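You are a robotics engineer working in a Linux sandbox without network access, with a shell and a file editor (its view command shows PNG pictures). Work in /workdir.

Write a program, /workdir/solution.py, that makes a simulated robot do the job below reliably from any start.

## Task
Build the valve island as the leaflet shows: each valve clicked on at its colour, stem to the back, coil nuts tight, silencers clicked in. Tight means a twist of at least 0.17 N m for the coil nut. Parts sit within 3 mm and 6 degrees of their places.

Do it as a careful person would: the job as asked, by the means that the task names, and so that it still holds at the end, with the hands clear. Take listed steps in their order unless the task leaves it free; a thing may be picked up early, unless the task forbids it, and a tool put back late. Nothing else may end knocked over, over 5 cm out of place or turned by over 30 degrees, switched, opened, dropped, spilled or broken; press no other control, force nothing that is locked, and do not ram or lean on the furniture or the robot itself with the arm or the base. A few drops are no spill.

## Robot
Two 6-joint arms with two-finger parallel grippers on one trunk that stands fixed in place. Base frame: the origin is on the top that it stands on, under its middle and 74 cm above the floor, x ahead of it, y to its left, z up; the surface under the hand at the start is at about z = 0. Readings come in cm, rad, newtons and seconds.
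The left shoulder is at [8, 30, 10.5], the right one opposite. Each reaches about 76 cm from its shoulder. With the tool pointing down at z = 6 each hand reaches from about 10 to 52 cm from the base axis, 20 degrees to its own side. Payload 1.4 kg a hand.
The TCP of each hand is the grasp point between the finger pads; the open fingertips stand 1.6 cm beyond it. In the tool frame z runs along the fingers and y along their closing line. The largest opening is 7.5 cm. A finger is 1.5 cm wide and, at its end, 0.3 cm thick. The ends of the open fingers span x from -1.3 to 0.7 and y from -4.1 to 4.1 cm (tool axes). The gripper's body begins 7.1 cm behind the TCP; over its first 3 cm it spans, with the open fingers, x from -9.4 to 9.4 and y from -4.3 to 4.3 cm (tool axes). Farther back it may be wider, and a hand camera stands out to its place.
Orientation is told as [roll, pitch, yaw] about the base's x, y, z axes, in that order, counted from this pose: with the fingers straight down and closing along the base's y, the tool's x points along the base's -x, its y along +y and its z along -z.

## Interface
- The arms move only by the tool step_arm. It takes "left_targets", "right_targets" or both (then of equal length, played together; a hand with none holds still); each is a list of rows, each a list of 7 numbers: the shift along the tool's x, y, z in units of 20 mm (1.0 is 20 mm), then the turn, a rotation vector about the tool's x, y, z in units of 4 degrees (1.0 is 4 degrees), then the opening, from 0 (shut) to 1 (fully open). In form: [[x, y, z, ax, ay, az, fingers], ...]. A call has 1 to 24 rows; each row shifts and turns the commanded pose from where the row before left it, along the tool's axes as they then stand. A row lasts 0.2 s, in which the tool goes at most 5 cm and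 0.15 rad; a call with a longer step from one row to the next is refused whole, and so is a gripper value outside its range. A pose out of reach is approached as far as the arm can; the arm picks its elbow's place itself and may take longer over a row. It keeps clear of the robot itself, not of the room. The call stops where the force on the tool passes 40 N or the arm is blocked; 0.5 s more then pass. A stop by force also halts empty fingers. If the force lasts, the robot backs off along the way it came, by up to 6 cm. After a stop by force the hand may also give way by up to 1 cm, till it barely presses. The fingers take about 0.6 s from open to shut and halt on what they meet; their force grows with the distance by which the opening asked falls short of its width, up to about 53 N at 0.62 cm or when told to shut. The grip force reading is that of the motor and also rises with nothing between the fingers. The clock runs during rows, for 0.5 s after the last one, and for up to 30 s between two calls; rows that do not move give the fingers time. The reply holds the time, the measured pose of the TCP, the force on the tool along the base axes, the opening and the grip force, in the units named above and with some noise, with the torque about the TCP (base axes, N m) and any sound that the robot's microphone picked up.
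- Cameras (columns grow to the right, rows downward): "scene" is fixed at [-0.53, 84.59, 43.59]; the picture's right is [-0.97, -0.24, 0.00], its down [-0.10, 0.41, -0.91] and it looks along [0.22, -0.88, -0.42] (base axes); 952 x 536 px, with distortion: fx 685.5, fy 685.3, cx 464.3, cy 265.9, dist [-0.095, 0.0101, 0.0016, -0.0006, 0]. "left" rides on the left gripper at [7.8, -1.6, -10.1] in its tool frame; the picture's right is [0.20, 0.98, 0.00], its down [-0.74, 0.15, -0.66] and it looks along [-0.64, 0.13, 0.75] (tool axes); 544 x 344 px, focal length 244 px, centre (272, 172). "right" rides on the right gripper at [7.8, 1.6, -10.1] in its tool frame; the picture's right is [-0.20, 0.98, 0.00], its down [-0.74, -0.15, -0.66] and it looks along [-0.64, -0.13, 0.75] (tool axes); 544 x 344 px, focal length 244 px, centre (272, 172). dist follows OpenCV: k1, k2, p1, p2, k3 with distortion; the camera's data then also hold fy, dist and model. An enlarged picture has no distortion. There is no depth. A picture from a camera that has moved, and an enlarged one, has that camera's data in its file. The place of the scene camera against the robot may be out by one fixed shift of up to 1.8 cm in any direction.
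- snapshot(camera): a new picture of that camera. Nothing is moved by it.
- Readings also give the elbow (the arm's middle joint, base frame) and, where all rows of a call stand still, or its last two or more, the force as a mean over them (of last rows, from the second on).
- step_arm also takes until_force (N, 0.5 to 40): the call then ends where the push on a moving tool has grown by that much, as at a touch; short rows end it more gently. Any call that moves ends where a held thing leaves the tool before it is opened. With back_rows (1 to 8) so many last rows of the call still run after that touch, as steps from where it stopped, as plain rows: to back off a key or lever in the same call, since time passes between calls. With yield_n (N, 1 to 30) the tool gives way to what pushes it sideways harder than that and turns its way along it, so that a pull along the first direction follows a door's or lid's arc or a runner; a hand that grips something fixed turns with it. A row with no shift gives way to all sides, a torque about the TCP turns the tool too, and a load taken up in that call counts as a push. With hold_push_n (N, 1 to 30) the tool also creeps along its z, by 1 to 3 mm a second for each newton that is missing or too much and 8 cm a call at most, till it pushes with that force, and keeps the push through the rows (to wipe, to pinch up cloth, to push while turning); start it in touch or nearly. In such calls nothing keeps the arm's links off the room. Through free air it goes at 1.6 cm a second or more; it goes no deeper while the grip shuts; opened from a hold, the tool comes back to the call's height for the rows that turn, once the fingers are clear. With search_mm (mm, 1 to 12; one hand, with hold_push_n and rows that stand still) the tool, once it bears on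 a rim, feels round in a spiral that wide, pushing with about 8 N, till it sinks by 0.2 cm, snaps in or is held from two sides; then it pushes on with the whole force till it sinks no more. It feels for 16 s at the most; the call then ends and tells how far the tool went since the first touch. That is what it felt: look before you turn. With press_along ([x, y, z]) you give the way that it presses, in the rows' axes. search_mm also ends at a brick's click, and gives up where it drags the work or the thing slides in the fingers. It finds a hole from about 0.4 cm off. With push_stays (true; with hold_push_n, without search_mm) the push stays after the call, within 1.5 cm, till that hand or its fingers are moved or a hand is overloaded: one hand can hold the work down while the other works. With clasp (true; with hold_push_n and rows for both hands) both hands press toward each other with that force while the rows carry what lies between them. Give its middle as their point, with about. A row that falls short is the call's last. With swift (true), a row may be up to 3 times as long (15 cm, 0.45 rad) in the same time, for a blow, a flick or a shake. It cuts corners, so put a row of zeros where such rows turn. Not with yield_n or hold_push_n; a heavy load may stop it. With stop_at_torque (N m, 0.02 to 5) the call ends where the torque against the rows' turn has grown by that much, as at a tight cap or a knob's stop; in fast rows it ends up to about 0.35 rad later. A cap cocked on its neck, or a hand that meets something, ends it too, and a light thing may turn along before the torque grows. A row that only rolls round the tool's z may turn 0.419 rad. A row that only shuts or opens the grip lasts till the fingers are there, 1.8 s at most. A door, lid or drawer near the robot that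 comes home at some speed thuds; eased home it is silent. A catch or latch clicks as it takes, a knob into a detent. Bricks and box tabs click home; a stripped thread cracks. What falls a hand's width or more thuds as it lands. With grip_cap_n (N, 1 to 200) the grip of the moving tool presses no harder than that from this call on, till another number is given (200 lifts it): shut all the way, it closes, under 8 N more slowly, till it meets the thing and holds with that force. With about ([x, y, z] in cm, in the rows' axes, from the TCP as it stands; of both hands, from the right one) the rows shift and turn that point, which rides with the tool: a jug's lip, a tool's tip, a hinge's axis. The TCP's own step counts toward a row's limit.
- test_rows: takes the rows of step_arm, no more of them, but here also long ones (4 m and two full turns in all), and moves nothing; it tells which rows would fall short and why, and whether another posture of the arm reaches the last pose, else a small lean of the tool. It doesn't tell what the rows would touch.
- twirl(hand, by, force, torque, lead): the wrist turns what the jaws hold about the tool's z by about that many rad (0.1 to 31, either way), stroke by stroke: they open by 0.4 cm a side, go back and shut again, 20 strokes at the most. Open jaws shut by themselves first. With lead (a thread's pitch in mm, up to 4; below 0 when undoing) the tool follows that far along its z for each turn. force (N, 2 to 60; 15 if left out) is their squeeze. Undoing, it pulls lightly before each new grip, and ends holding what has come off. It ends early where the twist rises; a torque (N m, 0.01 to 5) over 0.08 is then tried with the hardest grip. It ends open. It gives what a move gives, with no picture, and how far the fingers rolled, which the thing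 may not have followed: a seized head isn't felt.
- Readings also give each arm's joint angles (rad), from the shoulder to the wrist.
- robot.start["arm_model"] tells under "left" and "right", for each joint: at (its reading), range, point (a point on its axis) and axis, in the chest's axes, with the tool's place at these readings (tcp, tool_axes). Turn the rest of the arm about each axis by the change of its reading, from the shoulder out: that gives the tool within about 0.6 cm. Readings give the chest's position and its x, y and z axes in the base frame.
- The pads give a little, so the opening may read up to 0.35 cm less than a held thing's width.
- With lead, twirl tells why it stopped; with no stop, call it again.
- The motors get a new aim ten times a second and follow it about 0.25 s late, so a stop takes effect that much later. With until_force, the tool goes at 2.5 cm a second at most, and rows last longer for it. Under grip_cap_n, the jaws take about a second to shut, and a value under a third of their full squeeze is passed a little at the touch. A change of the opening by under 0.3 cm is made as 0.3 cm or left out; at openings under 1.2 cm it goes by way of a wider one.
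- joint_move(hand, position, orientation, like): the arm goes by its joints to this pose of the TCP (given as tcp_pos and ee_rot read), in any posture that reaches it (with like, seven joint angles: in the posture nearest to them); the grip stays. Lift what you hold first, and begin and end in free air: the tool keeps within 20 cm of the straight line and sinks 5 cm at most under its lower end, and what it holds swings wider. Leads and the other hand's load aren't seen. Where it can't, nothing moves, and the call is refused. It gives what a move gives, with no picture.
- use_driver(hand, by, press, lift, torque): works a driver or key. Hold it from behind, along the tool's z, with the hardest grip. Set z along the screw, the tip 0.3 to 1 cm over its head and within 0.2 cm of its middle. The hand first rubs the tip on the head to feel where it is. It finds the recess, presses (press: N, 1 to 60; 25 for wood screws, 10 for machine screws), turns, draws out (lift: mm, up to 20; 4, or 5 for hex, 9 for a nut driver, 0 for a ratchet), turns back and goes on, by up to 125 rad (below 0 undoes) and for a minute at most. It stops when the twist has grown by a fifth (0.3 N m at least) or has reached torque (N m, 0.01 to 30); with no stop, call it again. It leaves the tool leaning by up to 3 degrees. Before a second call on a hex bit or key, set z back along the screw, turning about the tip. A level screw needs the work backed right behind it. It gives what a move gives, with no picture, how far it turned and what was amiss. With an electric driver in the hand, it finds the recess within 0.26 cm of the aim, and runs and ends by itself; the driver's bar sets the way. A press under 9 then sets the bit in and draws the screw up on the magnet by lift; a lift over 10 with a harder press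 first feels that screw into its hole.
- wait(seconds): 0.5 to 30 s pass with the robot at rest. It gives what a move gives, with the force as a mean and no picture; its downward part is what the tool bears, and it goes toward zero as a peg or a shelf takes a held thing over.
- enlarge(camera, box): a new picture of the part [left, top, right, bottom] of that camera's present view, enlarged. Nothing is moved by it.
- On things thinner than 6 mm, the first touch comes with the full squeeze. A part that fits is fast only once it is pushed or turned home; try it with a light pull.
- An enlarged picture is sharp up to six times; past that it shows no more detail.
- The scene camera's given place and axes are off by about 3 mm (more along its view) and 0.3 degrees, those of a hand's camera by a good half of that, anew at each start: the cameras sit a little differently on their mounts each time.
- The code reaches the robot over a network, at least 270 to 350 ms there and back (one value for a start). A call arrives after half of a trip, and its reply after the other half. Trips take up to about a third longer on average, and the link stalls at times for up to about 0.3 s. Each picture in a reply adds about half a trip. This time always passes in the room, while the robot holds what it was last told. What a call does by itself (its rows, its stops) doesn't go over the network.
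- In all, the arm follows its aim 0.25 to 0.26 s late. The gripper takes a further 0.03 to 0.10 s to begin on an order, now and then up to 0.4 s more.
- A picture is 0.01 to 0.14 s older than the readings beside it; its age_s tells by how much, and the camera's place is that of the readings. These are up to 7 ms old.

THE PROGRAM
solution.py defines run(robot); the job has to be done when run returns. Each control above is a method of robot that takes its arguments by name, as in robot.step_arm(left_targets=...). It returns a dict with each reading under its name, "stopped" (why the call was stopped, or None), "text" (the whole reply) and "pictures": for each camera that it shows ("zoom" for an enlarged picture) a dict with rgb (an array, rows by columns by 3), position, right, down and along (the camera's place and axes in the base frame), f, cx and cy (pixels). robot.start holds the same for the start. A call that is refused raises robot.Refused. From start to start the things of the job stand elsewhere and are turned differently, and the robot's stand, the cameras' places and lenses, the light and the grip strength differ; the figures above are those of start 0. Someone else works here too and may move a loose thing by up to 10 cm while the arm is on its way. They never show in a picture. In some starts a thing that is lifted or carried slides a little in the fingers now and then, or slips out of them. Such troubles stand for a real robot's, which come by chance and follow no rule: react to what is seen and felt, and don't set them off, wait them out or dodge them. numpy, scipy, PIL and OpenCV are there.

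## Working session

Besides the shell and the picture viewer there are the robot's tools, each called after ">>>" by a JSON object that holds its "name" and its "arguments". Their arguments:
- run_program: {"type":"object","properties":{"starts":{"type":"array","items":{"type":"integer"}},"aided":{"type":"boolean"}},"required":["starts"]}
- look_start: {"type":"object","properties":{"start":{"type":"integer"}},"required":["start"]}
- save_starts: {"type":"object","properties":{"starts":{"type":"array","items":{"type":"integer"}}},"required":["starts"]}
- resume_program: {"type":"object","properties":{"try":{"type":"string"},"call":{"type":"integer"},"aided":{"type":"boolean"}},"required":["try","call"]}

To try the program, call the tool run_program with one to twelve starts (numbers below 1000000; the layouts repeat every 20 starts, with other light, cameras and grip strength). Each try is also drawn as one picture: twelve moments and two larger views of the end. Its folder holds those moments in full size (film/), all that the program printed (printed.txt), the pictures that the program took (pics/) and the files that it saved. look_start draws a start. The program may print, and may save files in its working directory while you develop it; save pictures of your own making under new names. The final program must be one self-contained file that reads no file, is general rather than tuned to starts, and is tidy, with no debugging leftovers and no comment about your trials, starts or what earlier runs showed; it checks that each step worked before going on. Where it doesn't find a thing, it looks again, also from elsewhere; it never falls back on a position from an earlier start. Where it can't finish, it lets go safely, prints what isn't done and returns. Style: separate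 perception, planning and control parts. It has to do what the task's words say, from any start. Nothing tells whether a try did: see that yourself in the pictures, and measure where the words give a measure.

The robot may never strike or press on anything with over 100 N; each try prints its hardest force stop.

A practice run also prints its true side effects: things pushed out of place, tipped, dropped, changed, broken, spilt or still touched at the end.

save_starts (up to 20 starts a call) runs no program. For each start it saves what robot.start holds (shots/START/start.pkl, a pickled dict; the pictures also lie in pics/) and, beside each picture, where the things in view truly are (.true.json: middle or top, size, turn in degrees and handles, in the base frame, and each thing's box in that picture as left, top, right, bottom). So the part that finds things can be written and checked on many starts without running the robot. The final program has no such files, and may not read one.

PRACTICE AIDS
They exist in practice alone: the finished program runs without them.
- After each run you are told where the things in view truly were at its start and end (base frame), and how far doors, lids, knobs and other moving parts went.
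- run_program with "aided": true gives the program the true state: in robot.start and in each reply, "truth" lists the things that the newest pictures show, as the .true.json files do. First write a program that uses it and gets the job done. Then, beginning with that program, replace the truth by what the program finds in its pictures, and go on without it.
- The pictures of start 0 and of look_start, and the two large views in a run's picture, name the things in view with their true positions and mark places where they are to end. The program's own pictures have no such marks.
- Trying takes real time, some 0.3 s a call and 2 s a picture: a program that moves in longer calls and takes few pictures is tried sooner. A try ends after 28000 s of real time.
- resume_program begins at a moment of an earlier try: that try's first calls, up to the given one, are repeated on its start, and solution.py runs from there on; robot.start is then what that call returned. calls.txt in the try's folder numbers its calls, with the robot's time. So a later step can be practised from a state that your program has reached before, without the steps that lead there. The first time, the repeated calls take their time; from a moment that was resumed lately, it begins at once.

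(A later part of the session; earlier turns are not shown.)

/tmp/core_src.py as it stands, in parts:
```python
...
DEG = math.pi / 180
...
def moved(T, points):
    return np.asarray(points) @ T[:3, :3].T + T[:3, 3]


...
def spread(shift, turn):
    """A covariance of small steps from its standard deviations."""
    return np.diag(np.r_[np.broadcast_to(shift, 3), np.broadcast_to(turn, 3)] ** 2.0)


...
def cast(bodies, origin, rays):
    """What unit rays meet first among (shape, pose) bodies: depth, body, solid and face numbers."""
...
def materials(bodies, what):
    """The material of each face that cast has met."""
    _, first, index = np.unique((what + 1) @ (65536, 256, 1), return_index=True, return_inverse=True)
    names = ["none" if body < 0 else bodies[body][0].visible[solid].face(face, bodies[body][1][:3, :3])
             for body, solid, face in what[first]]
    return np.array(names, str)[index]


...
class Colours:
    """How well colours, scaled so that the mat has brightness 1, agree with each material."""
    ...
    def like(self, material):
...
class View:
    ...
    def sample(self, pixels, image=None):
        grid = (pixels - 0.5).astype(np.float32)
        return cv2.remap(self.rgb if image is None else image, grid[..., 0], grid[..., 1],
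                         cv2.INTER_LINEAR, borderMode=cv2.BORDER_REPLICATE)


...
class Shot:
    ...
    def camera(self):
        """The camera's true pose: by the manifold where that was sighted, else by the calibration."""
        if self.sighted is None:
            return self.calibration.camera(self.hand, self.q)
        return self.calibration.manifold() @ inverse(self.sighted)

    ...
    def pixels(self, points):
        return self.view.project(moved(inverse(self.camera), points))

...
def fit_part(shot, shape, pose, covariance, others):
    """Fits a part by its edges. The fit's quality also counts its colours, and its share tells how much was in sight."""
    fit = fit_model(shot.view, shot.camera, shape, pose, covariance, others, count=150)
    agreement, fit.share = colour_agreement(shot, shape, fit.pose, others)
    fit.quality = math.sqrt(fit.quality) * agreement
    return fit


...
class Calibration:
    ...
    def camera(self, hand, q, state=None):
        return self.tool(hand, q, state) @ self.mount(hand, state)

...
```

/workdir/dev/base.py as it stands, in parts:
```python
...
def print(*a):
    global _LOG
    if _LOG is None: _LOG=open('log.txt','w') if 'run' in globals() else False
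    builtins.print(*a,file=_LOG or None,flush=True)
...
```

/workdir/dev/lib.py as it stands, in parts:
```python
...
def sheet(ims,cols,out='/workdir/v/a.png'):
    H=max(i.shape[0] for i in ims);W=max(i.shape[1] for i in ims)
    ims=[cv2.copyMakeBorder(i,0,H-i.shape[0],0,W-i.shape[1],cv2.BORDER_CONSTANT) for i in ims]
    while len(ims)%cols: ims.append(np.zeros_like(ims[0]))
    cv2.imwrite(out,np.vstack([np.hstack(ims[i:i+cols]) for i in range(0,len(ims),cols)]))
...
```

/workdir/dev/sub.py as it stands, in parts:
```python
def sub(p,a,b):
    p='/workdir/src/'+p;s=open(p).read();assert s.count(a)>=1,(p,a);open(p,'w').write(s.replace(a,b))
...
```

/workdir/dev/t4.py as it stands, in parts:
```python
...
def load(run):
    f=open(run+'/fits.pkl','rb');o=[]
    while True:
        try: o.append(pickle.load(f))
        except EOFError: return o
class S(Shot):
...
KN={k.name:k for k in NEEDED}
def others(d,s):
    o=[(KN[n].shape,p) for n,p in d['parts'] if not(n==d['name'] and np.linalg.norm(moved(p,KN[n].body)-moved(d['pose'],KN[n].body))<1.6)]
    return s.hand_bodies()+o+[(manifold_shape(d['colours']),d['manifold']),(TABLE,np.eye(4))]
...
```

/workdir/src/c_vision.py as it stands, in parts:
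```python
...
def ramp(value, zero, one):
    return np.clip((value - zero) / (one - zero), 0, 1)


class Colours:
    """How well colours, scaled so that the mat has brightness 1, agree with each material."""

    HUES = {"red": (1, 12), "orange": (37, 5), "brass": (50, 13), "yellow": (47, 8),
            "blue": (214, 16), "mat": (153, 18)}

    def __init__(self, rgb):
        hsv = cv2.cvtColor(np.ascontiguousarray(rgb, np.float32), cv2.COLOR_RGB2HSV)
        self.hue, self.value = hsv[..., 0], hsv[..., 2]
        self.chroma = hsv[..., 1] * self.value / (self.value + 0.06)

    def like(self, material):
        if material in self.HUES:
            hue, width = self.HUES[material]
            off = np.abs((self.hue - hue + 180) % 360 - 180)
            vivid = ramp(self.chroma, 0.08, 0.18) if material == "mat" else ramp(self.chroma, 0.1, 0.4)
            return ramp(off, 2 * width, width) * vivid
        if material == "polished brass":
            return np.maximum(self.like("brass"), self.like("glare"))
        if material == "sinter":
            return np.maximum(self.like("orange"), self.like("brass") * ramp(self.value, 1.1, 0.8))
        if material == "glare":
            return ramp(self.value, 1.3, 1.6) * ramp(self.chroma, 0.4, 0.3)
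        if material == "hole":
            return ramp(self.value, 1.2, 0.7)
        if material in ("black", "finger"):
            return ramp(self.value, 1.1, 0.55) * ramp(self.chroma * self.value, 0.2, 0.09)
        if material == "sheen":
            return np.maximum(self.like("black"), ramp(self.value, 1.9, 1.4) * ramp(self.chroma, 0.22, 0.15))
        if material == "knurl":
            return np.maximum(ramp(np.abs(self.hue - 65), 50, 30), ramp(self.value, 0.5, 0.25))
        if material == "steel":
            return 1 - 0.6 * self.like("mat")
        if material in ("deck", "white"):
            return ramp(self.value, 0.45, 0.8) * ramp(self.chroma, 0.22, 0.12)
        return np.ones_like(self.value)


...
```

```bash
cd /workdir; cat src/j_fitting.py; cat dev/sub.py dev/sum.sh dev/rb.sh dev/st.py dev/t4.py
```

```text
# ======================================================================================
# Control: mounting parts on the manifold, and tightening the nuts
# ======================================================================================

NUDGES = 0.15 * np.array([0 * X, 0 * X, X, -X, Y, -Y])
SEAT_SHIFT, SEAT_TURN, COIL_TURN = 0.22, 4 * DEG, 4.5 * DEG
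PLACE_SHIFT, PLACE_TURN = 0.3, 6 * DEG
STRADDLE, WIDE_OF_COIL, WIDE_OF_NUT = 1.8, 4.4, 5.2
RUNNING_GRIP, TURNING_SPEED = 25, 3.4
THREAD_PITCH, FREE_TURNS, MOST_TURNS, SLACK_STEPS = 0.1, 5.3, 10, 40


class TwistGauge:
    """Tells from the wrist's torque, less what it reads while the nut runs free, whether the nut seats and is tight."""

    SEATING, TIGHT = 0.13, 0.32

    def __init__(self):
        self.idle, self.firm, self.patience = [0.1], [0.0, 0.0], 0

    def note(self, reading):
        twist = reading - np.median(self.idle)
        if self.seating:
            self.firm.append(twist)
        elif twist < self.SEATING:
            self.idle.append(reading)
        self.patience = 8 if twist > self.SEATING else max(0, self.patience - 1)

    @property
    def seating(self):
        return self.patience > 0

    @property
    def tight(self):
        return np.mean(sorted(self.firm)[-2:]) > self.TIGHT


class Fitter(Worker):
    """A worker that also mounts parts."""

    def __init__(self, robot):
        super().__init__(robot)
        self.gauges = collections.defaultdict(TwistGauge)

    def _sighted_shot(self, points):
        """A picture in which the manifold has been sighted, if possible one enlarged round points; or None."""
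        for zoom in (points, None):
            shot = self.shoot(zoom)
            if self.scene.sight_manifold(shot):
                return shot
        return None

    def see_island(self, seat, more=()):
        """Measures the hand against the manifold, from a picture round a seat."""
        shot = self._sighted_shot(np.vstack([moved(seat, CROSS * (4, 7, 3)), *more]))
        if shot is None:
            raise Trouble("the manifold was not seen")
        self.arm.trim_by(shot)
        return shot

    def _see_held_at(self, y):
        part = self.held
        self.see_grip(self.see_island(seat_pose(self.scene, part.kind, y), moved(self.arm.pose @ part.grip, part.kind.shape.corners)))

    def _goal(self, y, above, nudge=0):
        """The tool's pose that has the held part over its seat."""
        kind = self.held.kind
        return shifted(nearest_tool(kind, seat_pose(self.scene, kind, y, above), self.held.grip, self.arm.pose), nudge)

    def _height(self, y):
        """How far the held part is above its seat."""
        return (self.arm.pose @ self.held.grip - seat_pose(self.scene, self.held.kind, y))[2, 3]

    def _click(self, tool, point, most):
        """Presses ever harder at a point of the tool. Tells whether a click was heard."""
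        for force in np.arange(10, most + 1, 3):
            self.arm.press(tool, -force * Z, point)
            log("   push", force, (self.arm.pose - tool)[:3, 3], self.arm.reply[self.arm.hand + "_ft_force"], self.arm.clicked)  #dev
            if self.arm.clicked or (self.arm.pose - tool)[2, 3] < -0.3:
                break
        return self.arm.clicked

    def _lower(self, y, nudge):
        """Lines the held part up with its pins, stem or hole, and lowers it with a light push."""
        arm, entry = self.arm, self.held.kind.seat.entry
        self._see_held_at(y)
        arm.line(self._goal(y, entry + 0.35, nudge), 0.8, rest=1)
        arm.settle(self._goal(y, entry + 0.35, nudge), 0.06, tries=3)
        self._see_held_at(y)
        log("  over", err(self, arm, seat_pose(self.scene, self.held.kind, y)), truth_of(self.held, arm.pose @ self.held.grip))  #dev
        arm.settle(self._goal(y, entry + 0.35, nudge), 0.06, tries=4)
        arm.line(self._goal(y, entry - 0.5, nudge), 0.3, free=False)
        arm.press(self._goal(y, entry - 0.5), -4 * Z, self.held.grip[:3, 3])
        log("  entered", err(self, arm, seat_pose(self.scene, self.held.kind, y)), arm.reply[arm.hand + "_ft_force"])  #dev

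    def _drive(self, y):
        """Takes a lowered part as far home as its grip can. Tells whether it is on its guides."""
        arm, part, kind = self.arm, self.held, self.held.kind
        if self._height(y) > kind.seat.entry - 0.1:
            return False
        if kind is NUT:
            return self._start_thread(y)
        if kind.seat.push:
            if self._click(self._goal(y, 0), part.grip[:3, 3], 22):
                return True
            self._see_held_at(y)
        if self._height(y) > kind.seat.entry - 0.25:
            return False
        if kind is COIL:
            arm.line(self._goal(y, 0), 0.5, free=False)
            arm.press(self._goal(y, 0), -3 * Z, part.grip[:3, 3])
        return True

    def mount(self, move):
        """Puts the held part on its seat, and checks that it is home; a nut is only started on its thread."""
        arm, part, y, kind = self.arm, self.held, move.place.y, self.held.kind
        self.hover(arm.hand, plan_nut_entry(self.scene, move) if kind is NUT else move.put, move.place.rise)
        arm.clicked = False
        for nudge in NUDGES:
            self._lower(y, nudge)
            if self._drive(y):
                break
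            arm.relax()
            self.rise(1)
        else:
            raise Trouble("the %s does not go on" % kind.name)
        self.release(seat_pose(self.scene, kind, y), rise_over(kind, np.eye(4)) + 0.5)
        if kind is NUT:
            part.seat = y
        else:
            self.secure(part, y, arm.clicked or not kind.seat.push)

    def secure(self, part, y, home=True):
        """Looks whether a part sits on its seat, presses it down if it stands proud, and notes how it is left."""
        part.seat = None
        for _ in range(3):
            off = self.inspect(part, y)
            if off is None:
                self.scene.forget(part, part.middle, True)
                raise Trouble("the %s is not on its seat" % part.kind.name)
            if np.abs(off[:2]).max() > 0.4 or abs(off[5]) > SEAT_TURN:
                break
            if home and off[2] < SEAT_SHIFT and np.abs(off[3:]).max() < SEAT_TURN:
                part.seat, part.pose = y, seat_pose(self.scene, part.kind, y)
                return
            self.press_down(part, y)
            home = True
        part.mishaps += 1
        raise Trouble("the %s does not sit well" % part.kind.name)

    def inspect(self, part, y):
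        """A part's small step from its seat, seen from where the hand is or else from elsewhere; None if it is not there."""
        seat, off, best = seat_pose(self.scene, part.kind, y), None, FAIR_PART
        for attempt in range(3):
            if attempt:
                self.look_at(moved(seat, part.kind.shape.solids[0].corners), 17)
            shot = self._sighted_shot(moved(seat, CROSS * (4, 7, 4)))
            fit = shot and self.scene.fit_seated(shot, part, y)
            if fit and fit.quality > best:
                off, best = self.scene.off_seat(shot, part, y, fit), fit.quality
            if best > GOOD_PART:
                break
        return off

    def review(self):
        """Looks at every part that shows on the island, and more closely at any that seems amiss. Returns the faults."""
        def in_place(part, off):
            if off is not None and part.kind is COIL:
                return abs(off[5]) < PLACE_TURN
            return off is not None and np.linalg.norm(off[:3]) < PLACE_SHIFT and np.linalg.norm(off[3:]) < PLACE_TURN

        scene = self.scene
        doubtful = [part for part in scene.parts if part.mounted and part.kind is not GASKET]
        shot = self.look_at(moved(scene.manifold, [(-1.5, y, z) for y in PORTS + STATIONS for z in (5, 9)]), 22, -X[None])
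        for part in list(doubtful) if shot and shot.sighted is not None else ():
            fit = scene.fit_seated(shot, part, part.seat)
            if fit.quality > GOOD_PART and in_place(part, scene.off_seat(shot, part, part.seat, fit)):
                doubtful.remove(part)
        return ["a %s does not seem to be in its place" % part.kind.name
                for part in doubtful if not in_place(part, self.inspect(part, part.seat))]

    def _come_down(self, part, y, tip, opening, yaw_step, above):
        """Brings the fingertips to some way above a height on a part at its seat. Returns the tool's pose for that height."""
        hand, tool = plan_upright(self.scene, part, y, tip, opening, yaw_step)
        if hand is None:
            raise Trouble("the %s cannot be reached on its seat" % part.kind.name)
        grasp = inverse(seat_pose(self.scene, part.kind, y)) @ tool
        self.hover(hand, tool, rise_over(part.kind, np.eye(4)), opening)
        self.see_island(seat_pose(self.scene, part.kind, y))
        tool = seat_pose(self.scene, part.kind, y) @ grasp
        self.arm.line(shifted(tool, above * Z), 1.0, rest=1)
        self.arm.settle(shifted(tool, above * Z), 0.1, tries=3)
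        return tool

    def press_down(self, part, y):
        """Presses on the top of a part with the fingertips."""
        kind = part.kind
        top, proud = kind.shape.solids[0].corners[:, 2].max(), part.pose[2, 3] - kind.seat.z
        tool = self._come_down(part, y, top, *((SHUT, 30 * DEG) if kind.round else (STRADDLE, HALF)), proud + 0.5)
        arm = self.arm
        arm.line(tool, 0.3, free=False)
        if kind.seat.push:
            arm.clicked = False
            self._click(tool, FINGER_TIP * Z, kind.seat.push)
        else:
            arm.press(tool, -5 * Z, FINGER_TIP * Z)
        arm.relax()
        self.rise(rise_over(kind, np.eye(4)))

    def square_up(self, coil, error):
        """Turns back a coil that has crept round its stem by an angle."""
        tool = self._come_down(coil, coil.seat, 1.6, WIDE_OF_COIL, QUARTER, 0)
        arm = self.arm
        arm.fingers(0, FIRM_GRIP)
        arm.line(tool @ turned(0.3 * error * Z), 0.5, rest=1, free=False)
        arm.relax()
        arm.fingers(WIDE_OF_COIL)
        self.rise(rise_over(COIL, np.eye(4)))

    def _start_thread(self, y):
        """Gives the held nut a first stroke, leaning on it lightly. Tells whether it then sits on its stem."""
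        arm, nut = self.arm, self.held
        tools = plan_first_stroke(self.scene, arm.hand, y, self._goal(y, self._height(y)))
        arm.relax()
        arm.fingers(0, RUNNING_GRIP)
        arm.follow(arm.posture(frame(-0.25 * Z) @ tools), TURNING_SPEED, free=False)
        self._see_held_at(y)
        off = (inverse(seat_pose(self.scene, NUT, y)) @ arm.pose @ nut.grip)[:3, 3]
        log("  started", len(tools), off, truth_of(nut, arm.pose @ nut.grip))  #dev
        if np.linalg.norm(off[:2]) < 0.3 and off[2] < NUT.seat.entry - 0.1:
            nut.turns = len(tools) * STROKE_STEP / FULL
            return True
        arm.follow(arm.posture(tools[::-1]), TURNING_SPEED, free=False)
        return False

    def _round_nut(self, nut, yaws, lift=0.0):
        """Tool poses for a grip on a nut, at the height to which it has come down."""
        return upright_tools(seat_pose(self.scene, NUT, nut.seat, max(0, nut.proud - 0.1)), NUT_GRIP + lift, yaws)

    def _turn(self, nut, yaws, lift, **options):
        self.arm.follow(self.arm.posture(self._round_nut(nut, yaws, lift)), TURNING_SPEED, **options)

    def _grip_nut(self, nut, yaw, force):
        self.arm.settle(self._round_nut(nut, [yaw])[0], 0.2, tries=4, vertical=0.8)
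        self.arm.fingers(0, force)
        if abs(self.arm.width - 2.25) > 0.35:
            raise Trouble("the nut was not gripped well")

    def _stroke(self, nut, yaws):
        """Grips the nut and turns it clockwise: lightly while it runs, and in small firm steps once it seats.

        Returns the yaws that were passed.
        """
        arm, gauge, done = self.arm, self.gauges[nut], 1
        self._grip_nut(nut, yaws[0], FIRM_GRIP if gauge.seating else RUNNING_GRIP)
        while done < len(yaws) and not gauge.tight:
            seating = gauge.seating
            step = yaws[done:][:1 if seating else 12 if nut.turns > FREE_TURNS else 46]
            self._turn(nut, step, -0.05, free=False)
            turns = len(step) * STROKE_STEP / FULL
            done, nut.turns, nut.proud = done + len(step), nut.turns + turns, nut.proud - turns * THREAD_PITCH
            gauge.note(arm.twist)
            log("   twist %.2f" % arm.twist, gauge.seating, "%.2f" % nut.turns, "lead %.3f" % (arm.chain.backward(arm.aim) - arm.q)[5], arm.width, moved(inverse(seat_pose(self.scene, NUT, nut.seat)) @ arm.pose, FINGER_TIP * Z))  #dev
            if gauge.seating != seating:
                arm.fingers(0, FIRM_GRIP if gauge.seating else RUNNING_GRIP)
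        if gauge.seating:
            arm.relax()
        arm.fingers(WIDE_OF_NUT)
        return yaws[:done]

    def _measure_nut(self, nut):
        off = self.inspect(nut, nut.seat)
        if off is None or np.abs(off[:2]).max() > 0.5:
            self.scene.forget(nut, nut.middle, True)
            raise Trouble("a coil nut is not on its stem")
        nut.proud = max(0, off[2])
        nut.pose = seat_pose(self.scene, NUT, nut.seat, nut.proud)

    def _straddle(self, nut, end):
        """Brings open fingers round a nut, at one end of the longest stroke. Returns the stroke's yaws."""
        hand, yaws = plan_strokes(self.scene, nut.seat)
        if len(yaws) < 8:
            raise Trouble("no hand can turn a coil nut")
        self.hover(hand, self._round_nut(nut, yaws)[end], 2.5, WIDE_OF_NUT)
        self.see_island(seat_pose(self.scene, NUT, nut.seat))
        self.arm.line(self._round_nut(nut, yaws, 0.1)[end], 0.8, rest=1)
        return yaws

    def _run_down(self, nut):
        """Turns a nut stroke by stroke until its twist is well over what is asked."""
        yaws, limit = self._straddle(nut, 0), nut.turns + MOST_TURNS
        while True:
            passed = self._stroke(nut, yaws)
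            if self.gauges[nut].tight or nut.turns > limit:
                break
            self._turn(nut, passed[::-1], 0.1, rest=1)
        self.rise(2.5)
        log("tighten", self.arm.hand, len(yaws), self.gauges[nut].tight, np.array(self.gauges[nut].firm), nut.turns)  #dev

    def _slacken(self, nut):
        """Undoes a nut just enough to free its coil."""
        yaws = self._straddle(nut, -1)[::-1][:SLACK_STEPS]
        self._grip_nut(nut, yaws[0], FIRM_GRIP)
        del self.gauges[nut]
        self._turn(nut, yaws[1:], 0, rest=1, free=False)
        nut.turns -= len(yaws) * STROKE_STEP / FULL
        self.arm.relax()
        self.arm.fingers(WIDE_OF_NUT)
        self.rise(2.5)

    def tighten(self, nut):
        """Tightens a nut, and checks that it is down and that its coil has stayed square."""
        self._measure_nut(nut)
        if not self.gauges[nut].tight:
            self._run_down(nut)
            self._measure_nut(nut)
        if nut.proud > SEAT_SHIFT and self.gauges[nut].tight:
            self.press_down(nut, nut.seat)
            self._measure_nut(nut)
        if nut.proud > SEAT_SHIFT or not self.gauges[nut].tight:
            del self.gauges[nut]
            raise Trouble("a coil nut is not tight")
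        coil = next(part for part in self.scene.parts if part.kind is COIL and part.seat == nut.seat)
        off = self.inspect(coil, coil.seat)
        if off is not None and abs(off[5]) > COIL_TURN and coil.mishaps < 3:
            coil.mishaps += 1
            self._slacken(nut)
            self.square_up(coil, off[5])
            raise Trouble("a coil has turned on its stem")
        nut.tight = True
def sub(p,a,b):
    p='/workdir/src/'+p;s=open(p).read();assert s.count(a)>=1,(p,a);open(p,'w').write(s.replace(a,b))
def span(p,a,z,b):
    """replace from marker a up to (not including) marker z"""
    p='/workdir/src/'+p;s=open(p).read();i=s.index(a);j=len(s) if z is None else s.index(z,i+1);open(p,'w').write(s[:i]+b+s[j:])
#!/bin/bash
# sum.sh run : troubles of each start
for d in /workdir/runs/$1*; do echo "== $(basename $d): $(tail -1 $d/printed.txt | cut -c1-200) | $(grep END $d/log.txt | cut -c1-60)"; grep -E "TROUBLE|STOPPED|thud|TEXT.*reach" $d/log.txt | grep -v "every row" | cut -c1-170 | head -${2:-12}; done
#!/bin/bash
# rb.sh run state extra.py : build a resuming program
cd /workdir;d=$(ls -d runs/$1*|head -1)
python - $d/state_$2.pkl <<'P' > /tmp/state.py
import sys,zlib,base64,pickle
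b=open(sys.argv[1],'rb').read();print('import zlib,base64\nSTATE_DATA=zlib.decompress(base64.b64decode(%r))'%base64.b64encode(zlib.compress(b)));print(sys.argv[1],'call',pickle.loads(b)['calls'],file=sys.stderr)
P
dev/build.sh dev/logp.py /tmp/state.py dev/$3
from lib import *
_l=open('/workdir/dev/logp.py').read()
DEV={}
exec(_l[_l.index('def load_state'):_l.index('def err(')].replace('Spy(robot)','robot'))
class R: start=None
def state(run,name):
    global STATE_DATA
    d=glob.glob('/workdir/runs/%s'%run)[0];STATE_DATA=open('%s/state_%s.pkl'%(d,name),'rb').read()
    w=resumed(R(),'')
    for p in w.scene.parts:
        if p.mounted: p.pose=seat_pose(w.scene,p.kind,p.seat)
    return w
def fits(run):
    out=[];f=open('/workdir/runs/%s/fits.pkl'%run,'rb')
    while True:
        try: out.append(pickle.load(f))
        except EOFError: return out
from lib import *
def load(run):
    f=open(run+'/fits.pkl','rb');o=[]
    while True:
        try: o.append(pickle.load(f))
        except EOFError: return o
class S(Shot):
    def __init__(s,d):
        pic=dict(d['pic']);pic['rgb']=cv2.imdecode(pic['rgb'],1);s.view=View(pic,d['balance']);s._c=d['camera'];s._t=d['tool'];s.width=d['width']
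    camera=property(lambda s:s._c);tool=property(lambda s:s._t)
KN={k.name:k for k in NEEDED}
def others(d,s):
    o=[(KN[n].shape,p) for n,p in d['parts'] if not(n==d['name'] and np.linalg.norm(moved(p,KN[n].body)-moved(d['pose'],KN[n].body))<1.6)]
    return s.hand_bodies()+o+[(manifold_shape(d['colours']),d['manifold']),(TABLE,np.eye(4))]
if __name__=='__main__':
  for r,n in((6,111),(8,100),(8,103),(8,110),(11,112)):
    d=[d for d in load('../runs/031_start%d'%r) if d['n']==n][-1];s=S(d)
    c=Colours(s.view.sample(s.pixels(moved(d['pose'],[(0,0,5),(0,0,4)]))[None]));print(r,n,c.hue,c.value,c.chroma)
```

```bash
cd /workdir; cat dev/logp.py; cat dev/lib.py; cat dev/t5.py; cat dev/m.sh; ls runs | tail -30; ls runs/039_start21 | head -30
```

```text
import builtins,pickle,time,os
np.set_printoptions(precision=2,suppress=True,linewidth=170)
_LOG=open('log.txt','w');_T0=time.time();DEV=dict(n=0,truth=[],robot=None,calls=0,time=0)
def log(*a): builtins.print('[%d c%d p%d]'%(DEV['time'],DEV['calls'],DEV['n']),*a,file=_LOG,flush=True)
DUMP=True
_init=Scene.__init__
def _spy_init(self,*a): _init(self,*a);DEV['scene']=self
Scene.__init__=_spy_init
class Spy:
    def __init__(s,r): s._r=r;s.start=r.start;s.Refused=r.Refused;DEV['robot']=s
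    def __getattr__(s,n):
        f=getattr(s._r,n)
        def g(**k):
            DEV['calls']+=1;r=f(**k);DEV['time']=r.get('time_s',DEV['time'])
            if r.get('pictures'): DEV['truth']=r.get('truth') or []
            if r.get('stopped'): log('   STOPPED',n,r['stopped'])
            for l in r['text'].split('\n'):
                if n=="twirl" and not l.startswith(("left_","right_","chest","time")) or "heard" in l.lower() or 'click' in l or 'thud' in l or ('reach' in l and 'every row' not in l): log('   TEXT',l[:200])
            return r
        return g
def keep(shot,picture):
    DEV['n']+=1;shot.n=DEV['n'];shot.fits=[];shot.truth=DEV['truth'];shot.picture=picture
_NAMES={'black gasket':'gasket','solenoid coil':'coil'}
def truth_of(part,pose=None):
    c=moved(part.pose if pose is None else pose,part.kind.shape.middle)
    o=[o for o in DEV['truth'] if _NAMES.get(o['name'],o['name'])==part.kind.name]
    if not o: return ''
    o=min(o,key=lambda o:np.linalg.norm(c-o['centre']))
    return 'TRUTH %s yaw %s tilt %s err %s'%(o['centre'],o['yaw'],o['tilt'],c-o['centre'])
def show(shot,fit,name='manifold'):
    if not hasattr(shot,'n'): return
    if DUMP: pickle.dump(dict(n=shot.n,pic={**shot.picture,'rgb':cv2.imencode('.png',shot.picture['rgb'])[1]},balance=shot.view.balance,camera=shot.camera,tool=shot.tool,width=shot.width,name=name,pose=fit.pose,q=fit.quality,
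        colours=DEV['scene'].colours,manifold=DEV['scene'].manifold,parts=[(p.kind.name,p.pose if p.grip is None else shot.tool@p.grip) for p in DEV['scene'].parts]),open('fits.pkl','ab'))
    view=shot.view;shot.fits.append(fit)
    im=np.clip(view.rgb*view.balance,0,255).astype(np.uint8)[:,:,::-1].copy()
    for f in shot.fits:
        e=f.edges
        if e is None: continue
        px=view.project(moved(inverse(e.camera)@f.pose,e.points));w=e.nearest(e.linearised(f.pose)[0],1.5)[1]
        for p,k in zip(px,w): cv2.circle(im,(int((p[0]-.5)*16),int((p[1]-.5)*16)),12,(0,255,0) if k>.4 else (255,0,255),-1,cv2.LINE_AA,4)
    cv2.imwrite('f%03d.jpg'%shot.n,im[::-1,::-1],[1,90])
def save_state(w,name):
    sc=w.scene
    pickle.dump(dict(calls=DEV['calls'],n=DEV['n'],cal=w.calibration.__dict__|{'chains':{h:c.__dict__ for h,c in w.calibration.chains.items()}},hand=w.arm.hand,last=[(k.name,v) for k,v in sc.last_seen.items()],colours=sc.colours,rack=sc.rack,unseen=np.packbits(sc.clutter.unseen),balance=w.balance,
        parts=[p.__dict__|{'kind':p.kind.name} for p in sc.parts],arms={h:{k:v for k,v in a.__dict__.items() if k in('opening','in_step','aim','q','width')}|{'fr':a.friction.__dict__} for h,a in w.arms.items()},
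        lens={h:{k:v for k,v in w.lenses[h].items()} for h in HANDS}),open('state_%s.pkl'%name,'wb'))
    log('STATE',name)
def load_state(w,data):
    c=pickle.loads(data);sc=w.scene
    for h,d in c['cal'].pop('chains').items(): w.calibration.chains[h].__dict__.update(d)
    w.calibration.__dict__.update(c['cal']);sc.colours=c['colours'];sc.manifold_shape=manifold_shape(sc.colours);sc.rack=c['rack']
    sc.clutter.unseen=np.unpackbits(c['unseen'])[:sc.clutter.unseen.size].reshape(sc.clutter.unseen.shape)>0;w.balance=c['balance'];w.lenses=c['lens']
    K={k.name:k for k in NEEDED}
    for d in c['parts']:
        p=Part(K[d['kind']],None,0);m=d.pop('mounted',False);p.__dict__.update(d);p.seat=min(STATIONS,key=lambda y:abs(y-(inverse(sc.manifold)@p.pose)[1,3])) if m else p.seat;p.kind=K[d['kind']];sc.parts.append(p)
        if p.grip is not None: w.held=p
    for h,d in c['arms'].items(): w.arms[h].friction.__dict__.update(d.pop('fr'));w.arms[h].__dict__.update(d)
    w.arm=w.arms[c.get('hand',max(HANDS,key=lambda h:np.abs(w.arms[h].q-PARKED).max()))];sc.last_seen={K[k]:v for k,v in c.get('last',[])}
    DEV['calls']=c['calls'];DEV['n']=c['n']
def resumed(robot,path):
    import copy
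    data=STATE_DATA
    w=Fitter.__new__(Fitter);w.robot=robot=Spy(robot);cal=w.calibration=Calibration.__new__(Calibration);cal.chains={h:Chain.__new__(Chain) for h in HANDS}
    w.scene=Scene(cal);w.random=np.random.default_rng(0);w.held=None;w.arms={};w.gauges=collections.defaultdict(TwistGauge)
    for h in HANDS:
        a=w.arms[h]=Arm.__new__(Arm);a.robot=robot;a.hand=h;a.calibration=cal;a.chain=cal.chains[h];a.friction=Friction();a.clicked=False;a.trim=np.eye(4);a.reply=robot.start;a.twist=0
    load_state(w,data);return w
def err(w,arm,seat):
    P=arm.pose@w.held.grip;T=nearest_tool(w.held.kind,seat,w.held.grip,arm.pose)@w.held.grip
    return to_step(inverse(T)@P)*(1,1,1,57,57,57)*([1]*6 if T[0,0]>0 else [-1,-1,1,-1,-1,1])

_run=run
_Job_init=Job.__init__
def _job_init(self,robot):
    if 'STATE_DATA' in globals():
        self.fitter=resumed(robot._r,'');self.robot=self.fitter.robot;self.scene=self.fitter.scene;self.attempt=0
        self.survey=lambda:None
        if 'prepare' in globals(): prepare(self)
    else: _Job_init(self,robot)
Job.__init__=_job_init
def run(robot):
    _run(Spy(robot))
    log('END','real %d s'%(time.time()-_T0),'cpu %d'%time.process_time())
import glob,os,pickle,sys,time,json
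_src=''.join(open(f).read() for f in sorted(glob.glob('/workdir/src/[a-y]_*.py')))
def show(*a): pass
def log(*a): pass
def truth_of(*a): return ''
open('/tmp/core_src.py','w').write(_src)
exec(compile(_src,'/tmp/core_src.py','exec'))
np.set_printoptions(precision=3,suppress=True,linewidth=170)
def rpose(r,h):
    a=r[h+'_ee_rot'];return frame(r[h+'_tcp_pos'],rotation(Z*a[2])@rotation(Y*a[1])@rotation(X*a[0])@np.diag([-1.,1,-1]))
def rcam(p):
    U,_,V=np.linalg.svd(np.c_[p['right'],p['down'],p['along']]);return frame(p['position'],U@V)
def draw(view,fits,s=1,img=None,flip=True):
    im=np.clip(view.rgb*view.balance,0,255).astype(np.uint8)[:,:,::-1].copy() if img is None else img
    if s!=1 and img is None: im=cv2.resize(im,None,fx=s,fy=s,interpolation=cv2.INTER_CUBIC)
    for f in fits:
        e=f.edges
        if e is None: continue
        px=view.project(moved(inverse(e.camera)@f.pose,e.points));w=e.nearest(e.linearised(f.pose)[0],1.5)[1]
        for p,k in zip(px,w): cv2.circle(im,(int((p[0]*s-.5)*16),int((p[1]*s-.5)*16)),12,(0,255,0) if k>.4 else (255,0,255),-1,cv2.LINE_AA,4)
    return im[::-1,::-1].copy() if flip else im
def sheet(ims,cols,out='/workdir/v/a.png'):
    H=max(i.shape[0] for i in ims);W=max(i.shape[1] for i in ims)
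    ims=[cv2.copyMakeBorder(i,0,H-i.shape[0],0,W-i.shape[1],cv2.BORDER_CONSTANT) for i in ims]
    while len(ims)%cols: ims.append(np.zeros_like(ims[0]))
    cv2.imwrite(out,np.vstack([np.hstack(ims[i:i+cols]) for i in range(0,len(ims),cols)]))
def label(im,t): cv2.putText(im,t,(3,14),0,.5,(0,0,0),3);cv2.putText(im,t,(3,14),0,.5,(255,255,255),1);return im
def load_survey(path):
    d=pickle.load(open(path,'rb'))
    for s in d['shots']: s['pic']['rgb']=cv2.imdecode(s['pic']['rgb'],1)
    return d
from t4 import *
rng=np.random.default_rng(0);out={}
for run in sorted(glob.glob('../runs/031_start[468]')+['../runs/031_start11']):
    for i,d in enumerate(load(run)):
        if d['name'] not in KN: continue
        if d['name']!='silencer' and i%3: continue
        s=S(d);k=KN[d['name']]
        f=fit_part(s,k.shape,d['pose'],spread(.25,3*DEG),others(d,s))
        out[run[-7:],i]=(d['name'],d['n'],f.quality,f.pose)
pickle.dump(out,open('/tmp/%s.pkl'%sys.argv[1],'wb'))
if len(sys.argv)>2:
    old=pickle.load(open('/tmp/%s.pkl'%sys.argv[2],'rb'))
    for n in KN:
        K=[k for k in out if out[k][0]==n];a=np.array([old[k][2] for k in K]);b=np.array([out[k][2] for k in K]);sh=[np.linalg.norm((out[k][3]-old[k][3])[:3,3]) for k in K]
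        if K: print(n,len(K),np.percentile(a,[0,10,50]).round(2),np.percentile(b,[0,10,50]).round(2),np.percentile(sh,[50,90,100]).round(2))
    print([(k[0][-2:],out[k][1],round(old[k][2],2),round(out[k][2],2)) for k in out if out[k][0]=='silencer' and min(old[k][2],out[k][2])<.62])
#!/bin/bash
# m.sh run cols n1 n2 ... : sheet of fitted pictures
d=$(ls -d /workdir/runs/$1* | head -1); c=$2; shift 2
python - $d $c "$@" <<'P'
import sys,cv2,numpy as np,glob,os
d=sys.argv[1];c=int(sys.argv[2]);ims=[]
for n in sys.argv[3:]:
    f=d+'/f%03d.jpg'%int(n) if n.isdigit() else d+'/'+n
    im=cv2.imread(f)
    if im is None: print('no',f);continue
    cv2.putText(im,n,(3,14),0,.5,(0,0,0),3);cv2.putText(im,n,(3,14),0,.5,(255,255,255),1);ims.append(im)
H=max(i.shape[0] for i in ims);W=max(i.shape[1] for i in ims)
ims=[cv2.copyMakeBorder(i,0,H-i.shape[0],0,W-i.shape[1],0) for i in ims]
while len(ims)%c: ims.append(ims[0]*0)
cv2.imwrite('/workdir/v/a.png',np.vstack([np.hstack(ims[i:i+c]) for i in range(0,len(ims),c)]))
P
033_start11
034_start1
035_start11
036_start11
037_start0
037_start10
037_start12
037_start13
037_start14
037_start15
037_start16
037_start17
037_start18
037_start19
037_start21
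037_start25
038_start25
039_start1
039_start11
039_start13
039_start14
039_start21
039_start22
039_start23
039_start24
039_start25
039_start27
039_start5
039_start6
040_start0
calls.txt
f001.jpg
f002.jpg
f003.jpg
f005.jpg
f006.jpg
f014.jpg
f015.jpg
f016.jpg
f017.jpg
f018.jpg
f019.jpg
f020.jpg
f021.jpg
f022.jpg
f023.jpg
f024.jpg
f025.jpg
f026.jpg
f027.jpg
f028.jpg
f029.jpg
f030.jpg
f031.jpg
f032.jpg
f033.jpg
f034.jpg
f035.jpg
f036.jpg
f037.jpg
```

```bash
cd /workdir/dev; cat > h1.py <<'E'
from t4 import *
ims=[]
for run,ns in (('039_start5',(39,41,44,46)),('039_start1',(43,))):
    for d in load('../runs/'+run):
        if d['n'] in ns and d['name']=='yellow valve':
            s=S(d);k=KN[d['name']]
            corners = s.pixels(moved(d['pose'], k.shape.corners))
            grid = np.stack(np.meshgrid(*np.linspace(corners.min(0), corners.max(0), 40).T), -1)
            rays, eye = s.rays(grid.reshape(-1, 2)), s.camera[:3, 3]
            depth, what = cast([(k.shape, d['pose'])], eye, rays)
            faces = materials([(k.shape, d['pose'])], what)
            vis=depth<cast(others(d,s),eye,rays)[0]+.05
            c=Colours(s.view.sample(grid));raw=s.view.sample(grid,cv2.imdecode(d['pic']['rgb'],1).astype(np.float32)).reshape(-1,3)
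            print(run,d['n'],'q',d['q'],'bal',s.view.balance)
            for f in np.unique(what[(faces=='yellow')&vis,2]):
                m=(faces=='yellow')&vis&(what[:,2]==f)
                print('   face',f,m.sum(),'hue',np.percentile(c.hue.ravel()[m],[10,50,90]),'chroma',np.percentile(c.chroma.ravel()[m],[10,50,90]),'val',np.median(c.value.ravel()[m]),'raw',np.median(raw[m],0),'like',c.like('yellow').ravel()[m].mean())
            ims.append(cv2.imdecode(d['pic']['rgb'],1)[::-1,::-1,::-1].copy())
sheet(ims,3)
E
python h1.py
```

```text
039_start5 39 q 0.5268192492371281 bal [145.472 143.    140.945]
   face 5 378 hue [54.878 60.177 63.073] chroma [0.423 0.492 0.584] val 1.5872927 raw [229.687 225.616 107.661] like 0.4386091
039_start5 41 q 0.5661030618138144 bal [148.545 146.    144.038]
   face 5 378 hue [54.617 59.91  62.88 ] chroma [0.431 0.499 0.585] val 1.5847933 raw [234.336 229.706 108.13 ] like 0.4607922
039_start5 44 q 0.36529577371614674 bal [169.165 162.    161.997]
   face 5 410 hue [55.588 64.285 68.793] chroma [0.29  0.361 0.434] val 1.467689 raw [241.334 237.766 148.   ] like 0.20010331
039_start5 46 q 0.679645280134182 bal [180.029 172.    172.255]
   face 5 411 hue [46.501 48.034 52.903] chroma [0.354 0.42  0.477] val 1.5789744 raw [254.672 248.678 153.   ] like 0.90012836
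039_start1 43 q 0.6838762665932029 bal [161.577 167.    177.399]
   face 5 429 hue [44.909 53.57  54.193] chroma [0.28  0.301 0.488] val 1.5773457 raw [254.656 254.594 191.969] like 0.7203889
```

View /workdir/v/a.png

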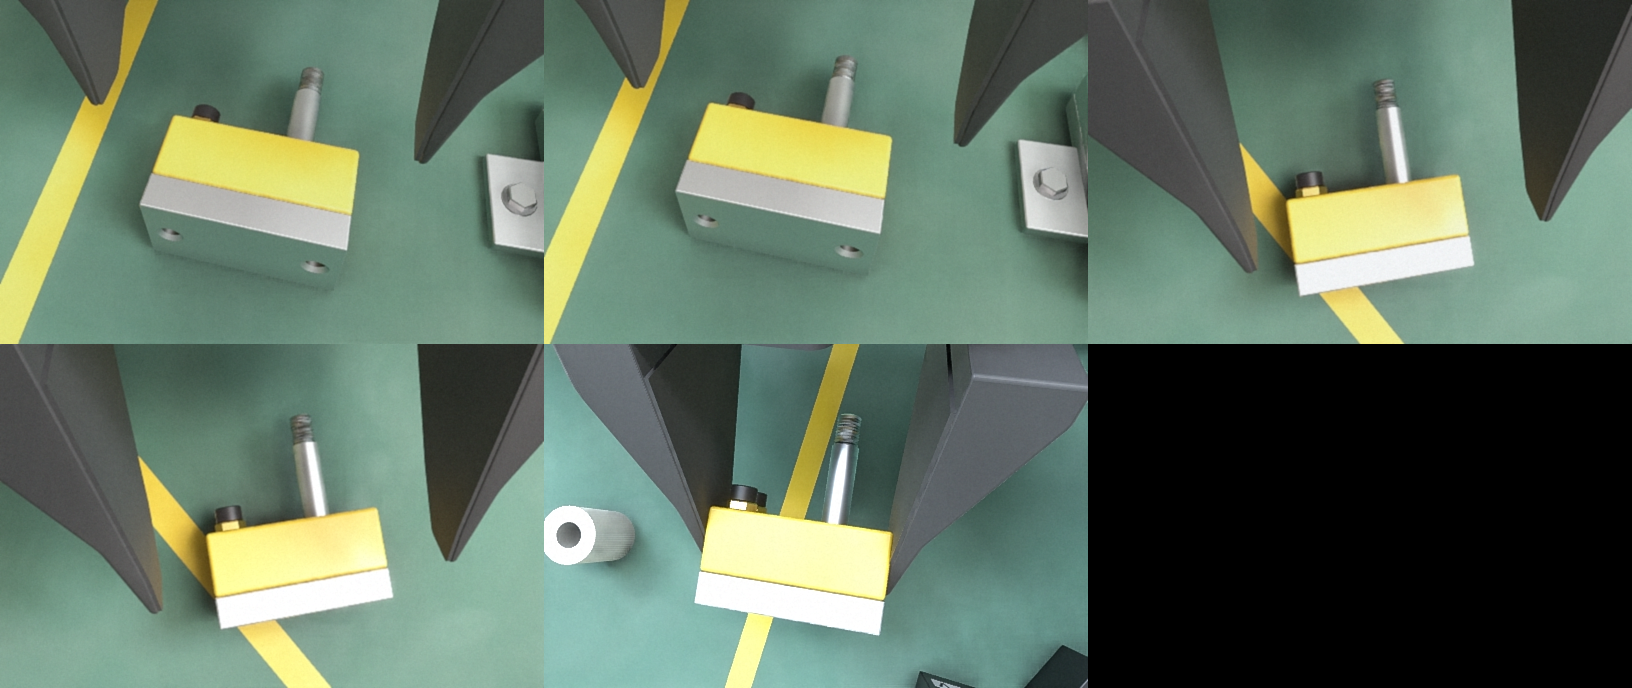

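```bash
cd /workdir/dev; python t5.py old >/dev/null; python - <<'E'
from sub import *
sub('c_vision.py','''    def like(self, material):
        if material in self.HUES:
            hue, width = self.HUES[material]
            off = np.abs((self.hue - hue + 180) % 360 - 180)
            vivid = ramp(self.chroma, 0.08, 0.18) if material == "mat" else ramp(self.chroma, 0.1, 0.4)
            return ramp(off, 2 * width, width) * vivid
''','''    def _tinted(self, hue, width, chroma):
        return ramp(np.abs((self.hue - hue + 180) % 360 - 180), 2 * width, width) * ramp(self.chroma, *chroma)

    def like(self, material):
        if material == "yellow":
            washed_out = self._tinted(57, 13, (0.1, 0.27)) * ramp(self.value, 1.15, 1.4)
            return np.maximum(self._tinted(*self.HUES[material]), washed_out)
        if material in self.HUES:
            return self._tinted(*self.HUES[material])
''')
sub('c_vision.py','''    HUES = {"red": (1, 12), "orange": (37, 5), "brass": (50, 13), "yellow": (47, 8),
            "blue": (214, 16), "mat": (153, 18)}
''','''    VIVID, PALE = (0.1, 0.4), (0.08, 0.18)
    HUES = {"red": (1, 12, VIVID), "orange": (37, 5, VIVID), "brass": (50, 13, VIVID), "yellow": (47, 8, VIVID),
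            "blue": (214, 16, VIVID), "mat": (153, 18, PALE)}
''')
E
cat > h2.py <<'E'
from t4 import *
for run in sorted(glob.glob('../runs/039_start*')):
    o=[]
    for d in load(run):
        if d['name']=='yellow valve':
            s=S(d);k=KN[d['name']]
            f=fit_part(s,k.shape,d['pose'],spread(.25,3*DEG),others(d,s))
            o.append('%d:%.2f>%.2f'%(d['n'],d['q'],f.quality))
    print(run[-8:],*o)
E
python h2.py; python t5.py new old
```

```text
9_start1 39:0.81>0.82 40:0.85>0.86 41:0.84>0.86 42:0.70>0.81 43:0.68>0.82 44:0.86>0.87 45:0.01>0.01 57:0.02>0.02 72:0.00>0.00 104:0.00>0.00
_start11
_start13 47:0.75>0.78 48:0.78>0.80 49:0.83>0.84 50:0.85>0.84 51:0.85>0.85 52:0.86>0.85 53:0.84>0.84 54:0.85>0.86 132:0.73>0.76
_start14 50:0.83>0.83 51:0.83>0.85 52:0.84>0.85 53:0.85>0.88 54:0.88>0.88 131:0.76>0.80
_start21
_start22 43:0.83>0.81 44:0.88>0.88 45:0.88>0.86 46:0.87>0.88 47:0.89>0.90 126:0.66>0.69
_start23
_start24 51:0.82>0.83 52:0.83>0.78 53:0.87>0.88 54:0.87>0.87 55:0.79>0.80 122:0.79>0.82
_start25 39:0.86>0.86 40:0.89>0.89 41:0.61>0.59 42:0.77>0.86 43:0.85>0.85 44:0.87>0.88 45:0.85>0.85 46:0.89>0.89 47:0.85>0.84 48:0.88>0.87 49:0.88>0.89
_start27 45:0.87>0.87 46:0.66>0.66 47:0.51>0.51 48:0.74>0.75 49:0.79>0.79 50:0.77>0.78 51:0.80>0.82 52:0.83>0.84 53:0.90>0.90 54:0.77>0.77 55:0.79>0.79 56:0.78>0.79 57:0.83>0.84 58:0.83>0.82 138:0.80>0.82
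9_start5 39:0.53>0.83 41:0.57>0.84 42:0.87>0.87 43:0.88>0.88 44:0.37>0.73 46:0.68>0.74 47:0.37>0.62 48:0.85>0.86 49:0.60>0.76 50:0.88>0.88 51:0.85>0.84 52:0.85>0.84 53:0.85>0.86 133:0.76>0.75
9_start6 45:0.00>0.00 47:0.83>0.86 48:0.88>0.88 49:0.57>0.57 50:0.71>0.81 51:0.79>0.80 52:0.86>0.84 53:0.83>0.84 54:0.82>0.81 55:0.87>0.86 56:0.87>0.87 57:0.89>0.89 133:0.66>0.70
gasket 19 [0.59 0.62 0.9 ] [0.59 0.62 0.9 ] [0. 0. 0.]
red valve 11 [0.76 0.81 0.85] [0.76 0.81 0.85] [0. 0. 0.]
yellow valve 16 [0.72 0.75 0.83] [0.72 0.78 0.85] [0.   0.   0.01]
blue valve 6 [0.78 0.8  0.85] [0.78 0.8  0.85] [0. 0. 0.]
coil 29 [0.8  0.84 0.9 ] [0.8  0.84 0.9 ] [0. 0. 0.]
coil nut 30 [0.75 0.81 0.88] [0.75 0.81 0.88] [0. 0. 0.]
silencer 64 [0.46 0.74 0.85] [0.46 0.74 0.85] [0. 0. 0.]
[('11', 118, np.float64(0.46), np.float64(0.46)), ('t4', 112, np.float64(0.58), np.float64(0.58))]
```

```bash
cd /workdir/dev; ls; ls ../runs/039_start21/pics | head -50; cat ../runs/039_start21/pics/003*.json; head -20 ../runs/039_start21/log.txt | cut -c1-200; ls ../runs/039_start21 | grep -v jpg; ls ../shots; head -c 1200 ../layouts.txt
```

```text
a.py
base.py
build.sh
c1.py
cache.py
d1.py
d5.py
d6.py
e1.py
e10.py
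e11.py
e12.py
e13.py
e14.py
e2.py
e3.py
e4.py
e5.py
e6.py
e7.py
e8.py
e9.py
e_settle.py
e_stair.py
e_survey.py
final_fallback.py
g1.py
h1.py
h2.py
k1.pkl
k1.py
k2.py
k3.py
lib.py
logp.py
m.sh
m1.py
m2.py
mont.py
p1.py
p2.py
plot.py
q1.py
q2.py
q3.py
q4.py
r1.py
rb.sh
reach.py
s1.py
s2.py
s3.py
s4.py
s5.py
s6.py
s7.py
s8.py
st.py
sub.py
sum.sh
t.py
t1.py
t2.py
t3.py
t4.py
t5.py
t6.py
t7.py
tune.py
why.py
000_left.json
000_left.png
000_right.json
000_right.png
000_scene.json
000_scene.png
005_left.json
005_left.png
009_left.json
009_left.png
012_left.json
012_left.png
014_left.json
014_left.png
017_left.json
017_left.png
019_left.json
019_left.png
028_right.json
028_right.png
032_right.json
032_right.png
035_right.json
035_right.png
037_right.json
037_right.png
040_right.json
040_right.png
042_right.json
042_right.png
049_right.json
049_right.png
052_right.json
052_right.png
054_right.json
054_right.png
061_left.json
061_left.png
063_left.json
063_left.png
066_left.json
066_left.png
073_zoom.json
073_zoom.png
080_zoom.json
080_zoom.png
084_zoom.json
084_zoom.png
087_zoom.json
087_zoom.png
[127 c52 p18] survey ['left', 'right'] [False, True, True, True, False, True, True, True, True, False, False, False, False, False, False, True, True, True]
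[127 c52 p18] STATE survey
[157 c55 p19] take gasket left shift [ 0.15 -0.26  0.03] tilt 0 open 5.0 q 0.90 TRUTH [43.2, 22.8, 1.6] yaw -90.0 tilt 0 err [ 0.01 -0.24  0.03] -> 0.0
[163 c59 p19]   at grasp [-0.06 -0.01  0.18] width 2.93 3.0 16.2
[166 c61 p20]   grip q 0.91 share 0.99 [-0.23  0.04 -0.22  0.75 -0.45 -0.4 ]
[170 c64 p21]   grip q 0.90 share 0.99 [ 0.01  0.02 -0.01  0.27 -0.03 -0.07]
[174 c67 p22]   grip q 0.90 share 0.99 [ 0.01  0.01  0.    0.08 -0.   -0.06]
[174 c67 p22]   over [-0.   -0.03  1.5  -0.17 -0.1  -0.14] TRUTH [24.2, 17.7, 4.3] yaw -91.0 tilt 1 err [-0.02 -0.27  0.  ]
[178 c69 p22]   entered [0.04 0.15 0.3  0.39 0.06 0.02] [-1.0, -0.2, 1.0]
[183 c73 p23]   off seat gasket q 0.95 0.95 share 0.98 [-0.    0.03 -0.01  0.21 -0.11 -0.41] TRUTH [24.2, 17.8, 2.8] yaw -90.0 tilt 0 err [-0.03 -0.31 -0.01]
[183 c73 p23] STATE p1
[189 c76 p24] take gasket left shift [0.1  0.07 0.07] tilt 0 open 5.0 q 0.90 TRUTH [43.2, 16.8, 1.6] yaw -90.0 tilt 0 err [ 0.08 -0.01  0.07] -> 5.8
[196 c80 p24]   at grasp [ 0.14 -0.03  0.15] width 2.93 3.0 14.1
[198 c82 p25]   grip q 0.92 share 0.99 [ 0.08  0.04  0.05  0.2   0.31 -0.1 ]
[203 c85 p26]   grip q 0.92 share 0.99 [-0.01 -0.02 -0.    0.12  0.05 -0.01]
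[207 c88 p27]   grip q 0.92 share 0.99 [ 0.    0.01 -0.    0.11  0.    0.08]
[207 c88 p27]   over [-0.02  0.08  1.54 -0.23  0.08  0.32] TRUTH [24.2, 23.7, 4.3] yaw -90.0 tilt 1 err [-0.12 -0.36  0.04]
[216 c93 p27]   entered [-0.    0.1   0.24  0.54  0.43 -0.2 ] [0.4, 1.4, 2.4]
[221 c97 p28]   off seat gasket q 0.95 0.95 share 0.97 [ 0.01 -0.02 -0.01  0.23 -0.1  -0.59] TRUTH [24.2, 23.6, 2.8] yaw -91.0 tilt 0 err [-0.1  -0.35 -0.01]
[221 c97 p28] STATE p2
calls.txt
film
film.png
fits.pkl
log.txt
pics
printed.txt
solution.py
state_p1.pkl
state_p2.pkl
state_survey.pkl
0
1
10
11
12
13
14
15
16
17
18
19
2
3
4
5
6
7
8
9
--- start 0
   baffle nut [20.7, -37.0, 9.4] [3.0, 3.0, 1.6] -90.0 0 
   black gasket [43.2, 11.8, 1.6] [3.0, 5.6, 0.4] -90.0 0 
   black gasket [43.2, 17.8, 1.6] [3.0, 5.6, 0.4] -90.0 0 
   black gasket [43.2, 23.8, 1.6] [3.0, 5.6, 0.4] -90.0 0 
   blue valve [32.9, 25.1, 1.6] [3.2, 5.6, 6.7] 129.0 90 
   bowl guard [20.7, -37.0, 7.7] [5.8, 5.8, 7.8] -90.0 0 
   coil nut [13.6, 20.4, 0.7] [2.4, 2.4, 1.3] -145.0 0 
   coil nut [17.9, 30.4, 0.7] [2.4, 2.4, 1.3] 109.0 0 
   coil nut [31.5, 40.2, 0.7] [2.4, 2.4, 1.3] -71.0 0 
   filter bowl [20.7, -37.0, 8.2] [4.4, 4.4, 7.6] -90.0 0 
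   red valve [33.6, 9.7, 1.6] [3.2, 5.6, 6.7] -39.0 90 
   silencer [43.2, 0.8, 2.9] [1.9, 1.9, 5.0] -90.0 0 
   silencer [43.2, 5.8, 2.9] [1.9, 1.9, 5.0] -90.0 0 
   solenoid coil [15.9, -12.4, 1.4] [2.8, 2.8, 2.8] -139.0 0 
   solenoid coil [29.4, -5.6, 1.4] [2.8, 2.8, 2.8] -143.0 0 
   yellow valve [32.9, 33.0, 3.4] [3.2, 5.6, 6.7] -93.0 0 
--- start 1
   air filter leaflet [47.6, -34.0, 13.3] [42.0, 19.3, 26.5] -90.0 0 
   black gasket [43.2, 16.8, 1.6] [3.0, 5.6, 0.4] -90.0 0 
   black gasket [43.2, 22.8, 1.6] [3.0, 5.6, 0.4] -90.0 0 
   black gasket [43.3, 28.5, 1.6] [3.0, 5.6, 0.4] -88.0 0 
   bluecat: '../runs/039_start21/pics/003*.json': No such file or directory
```

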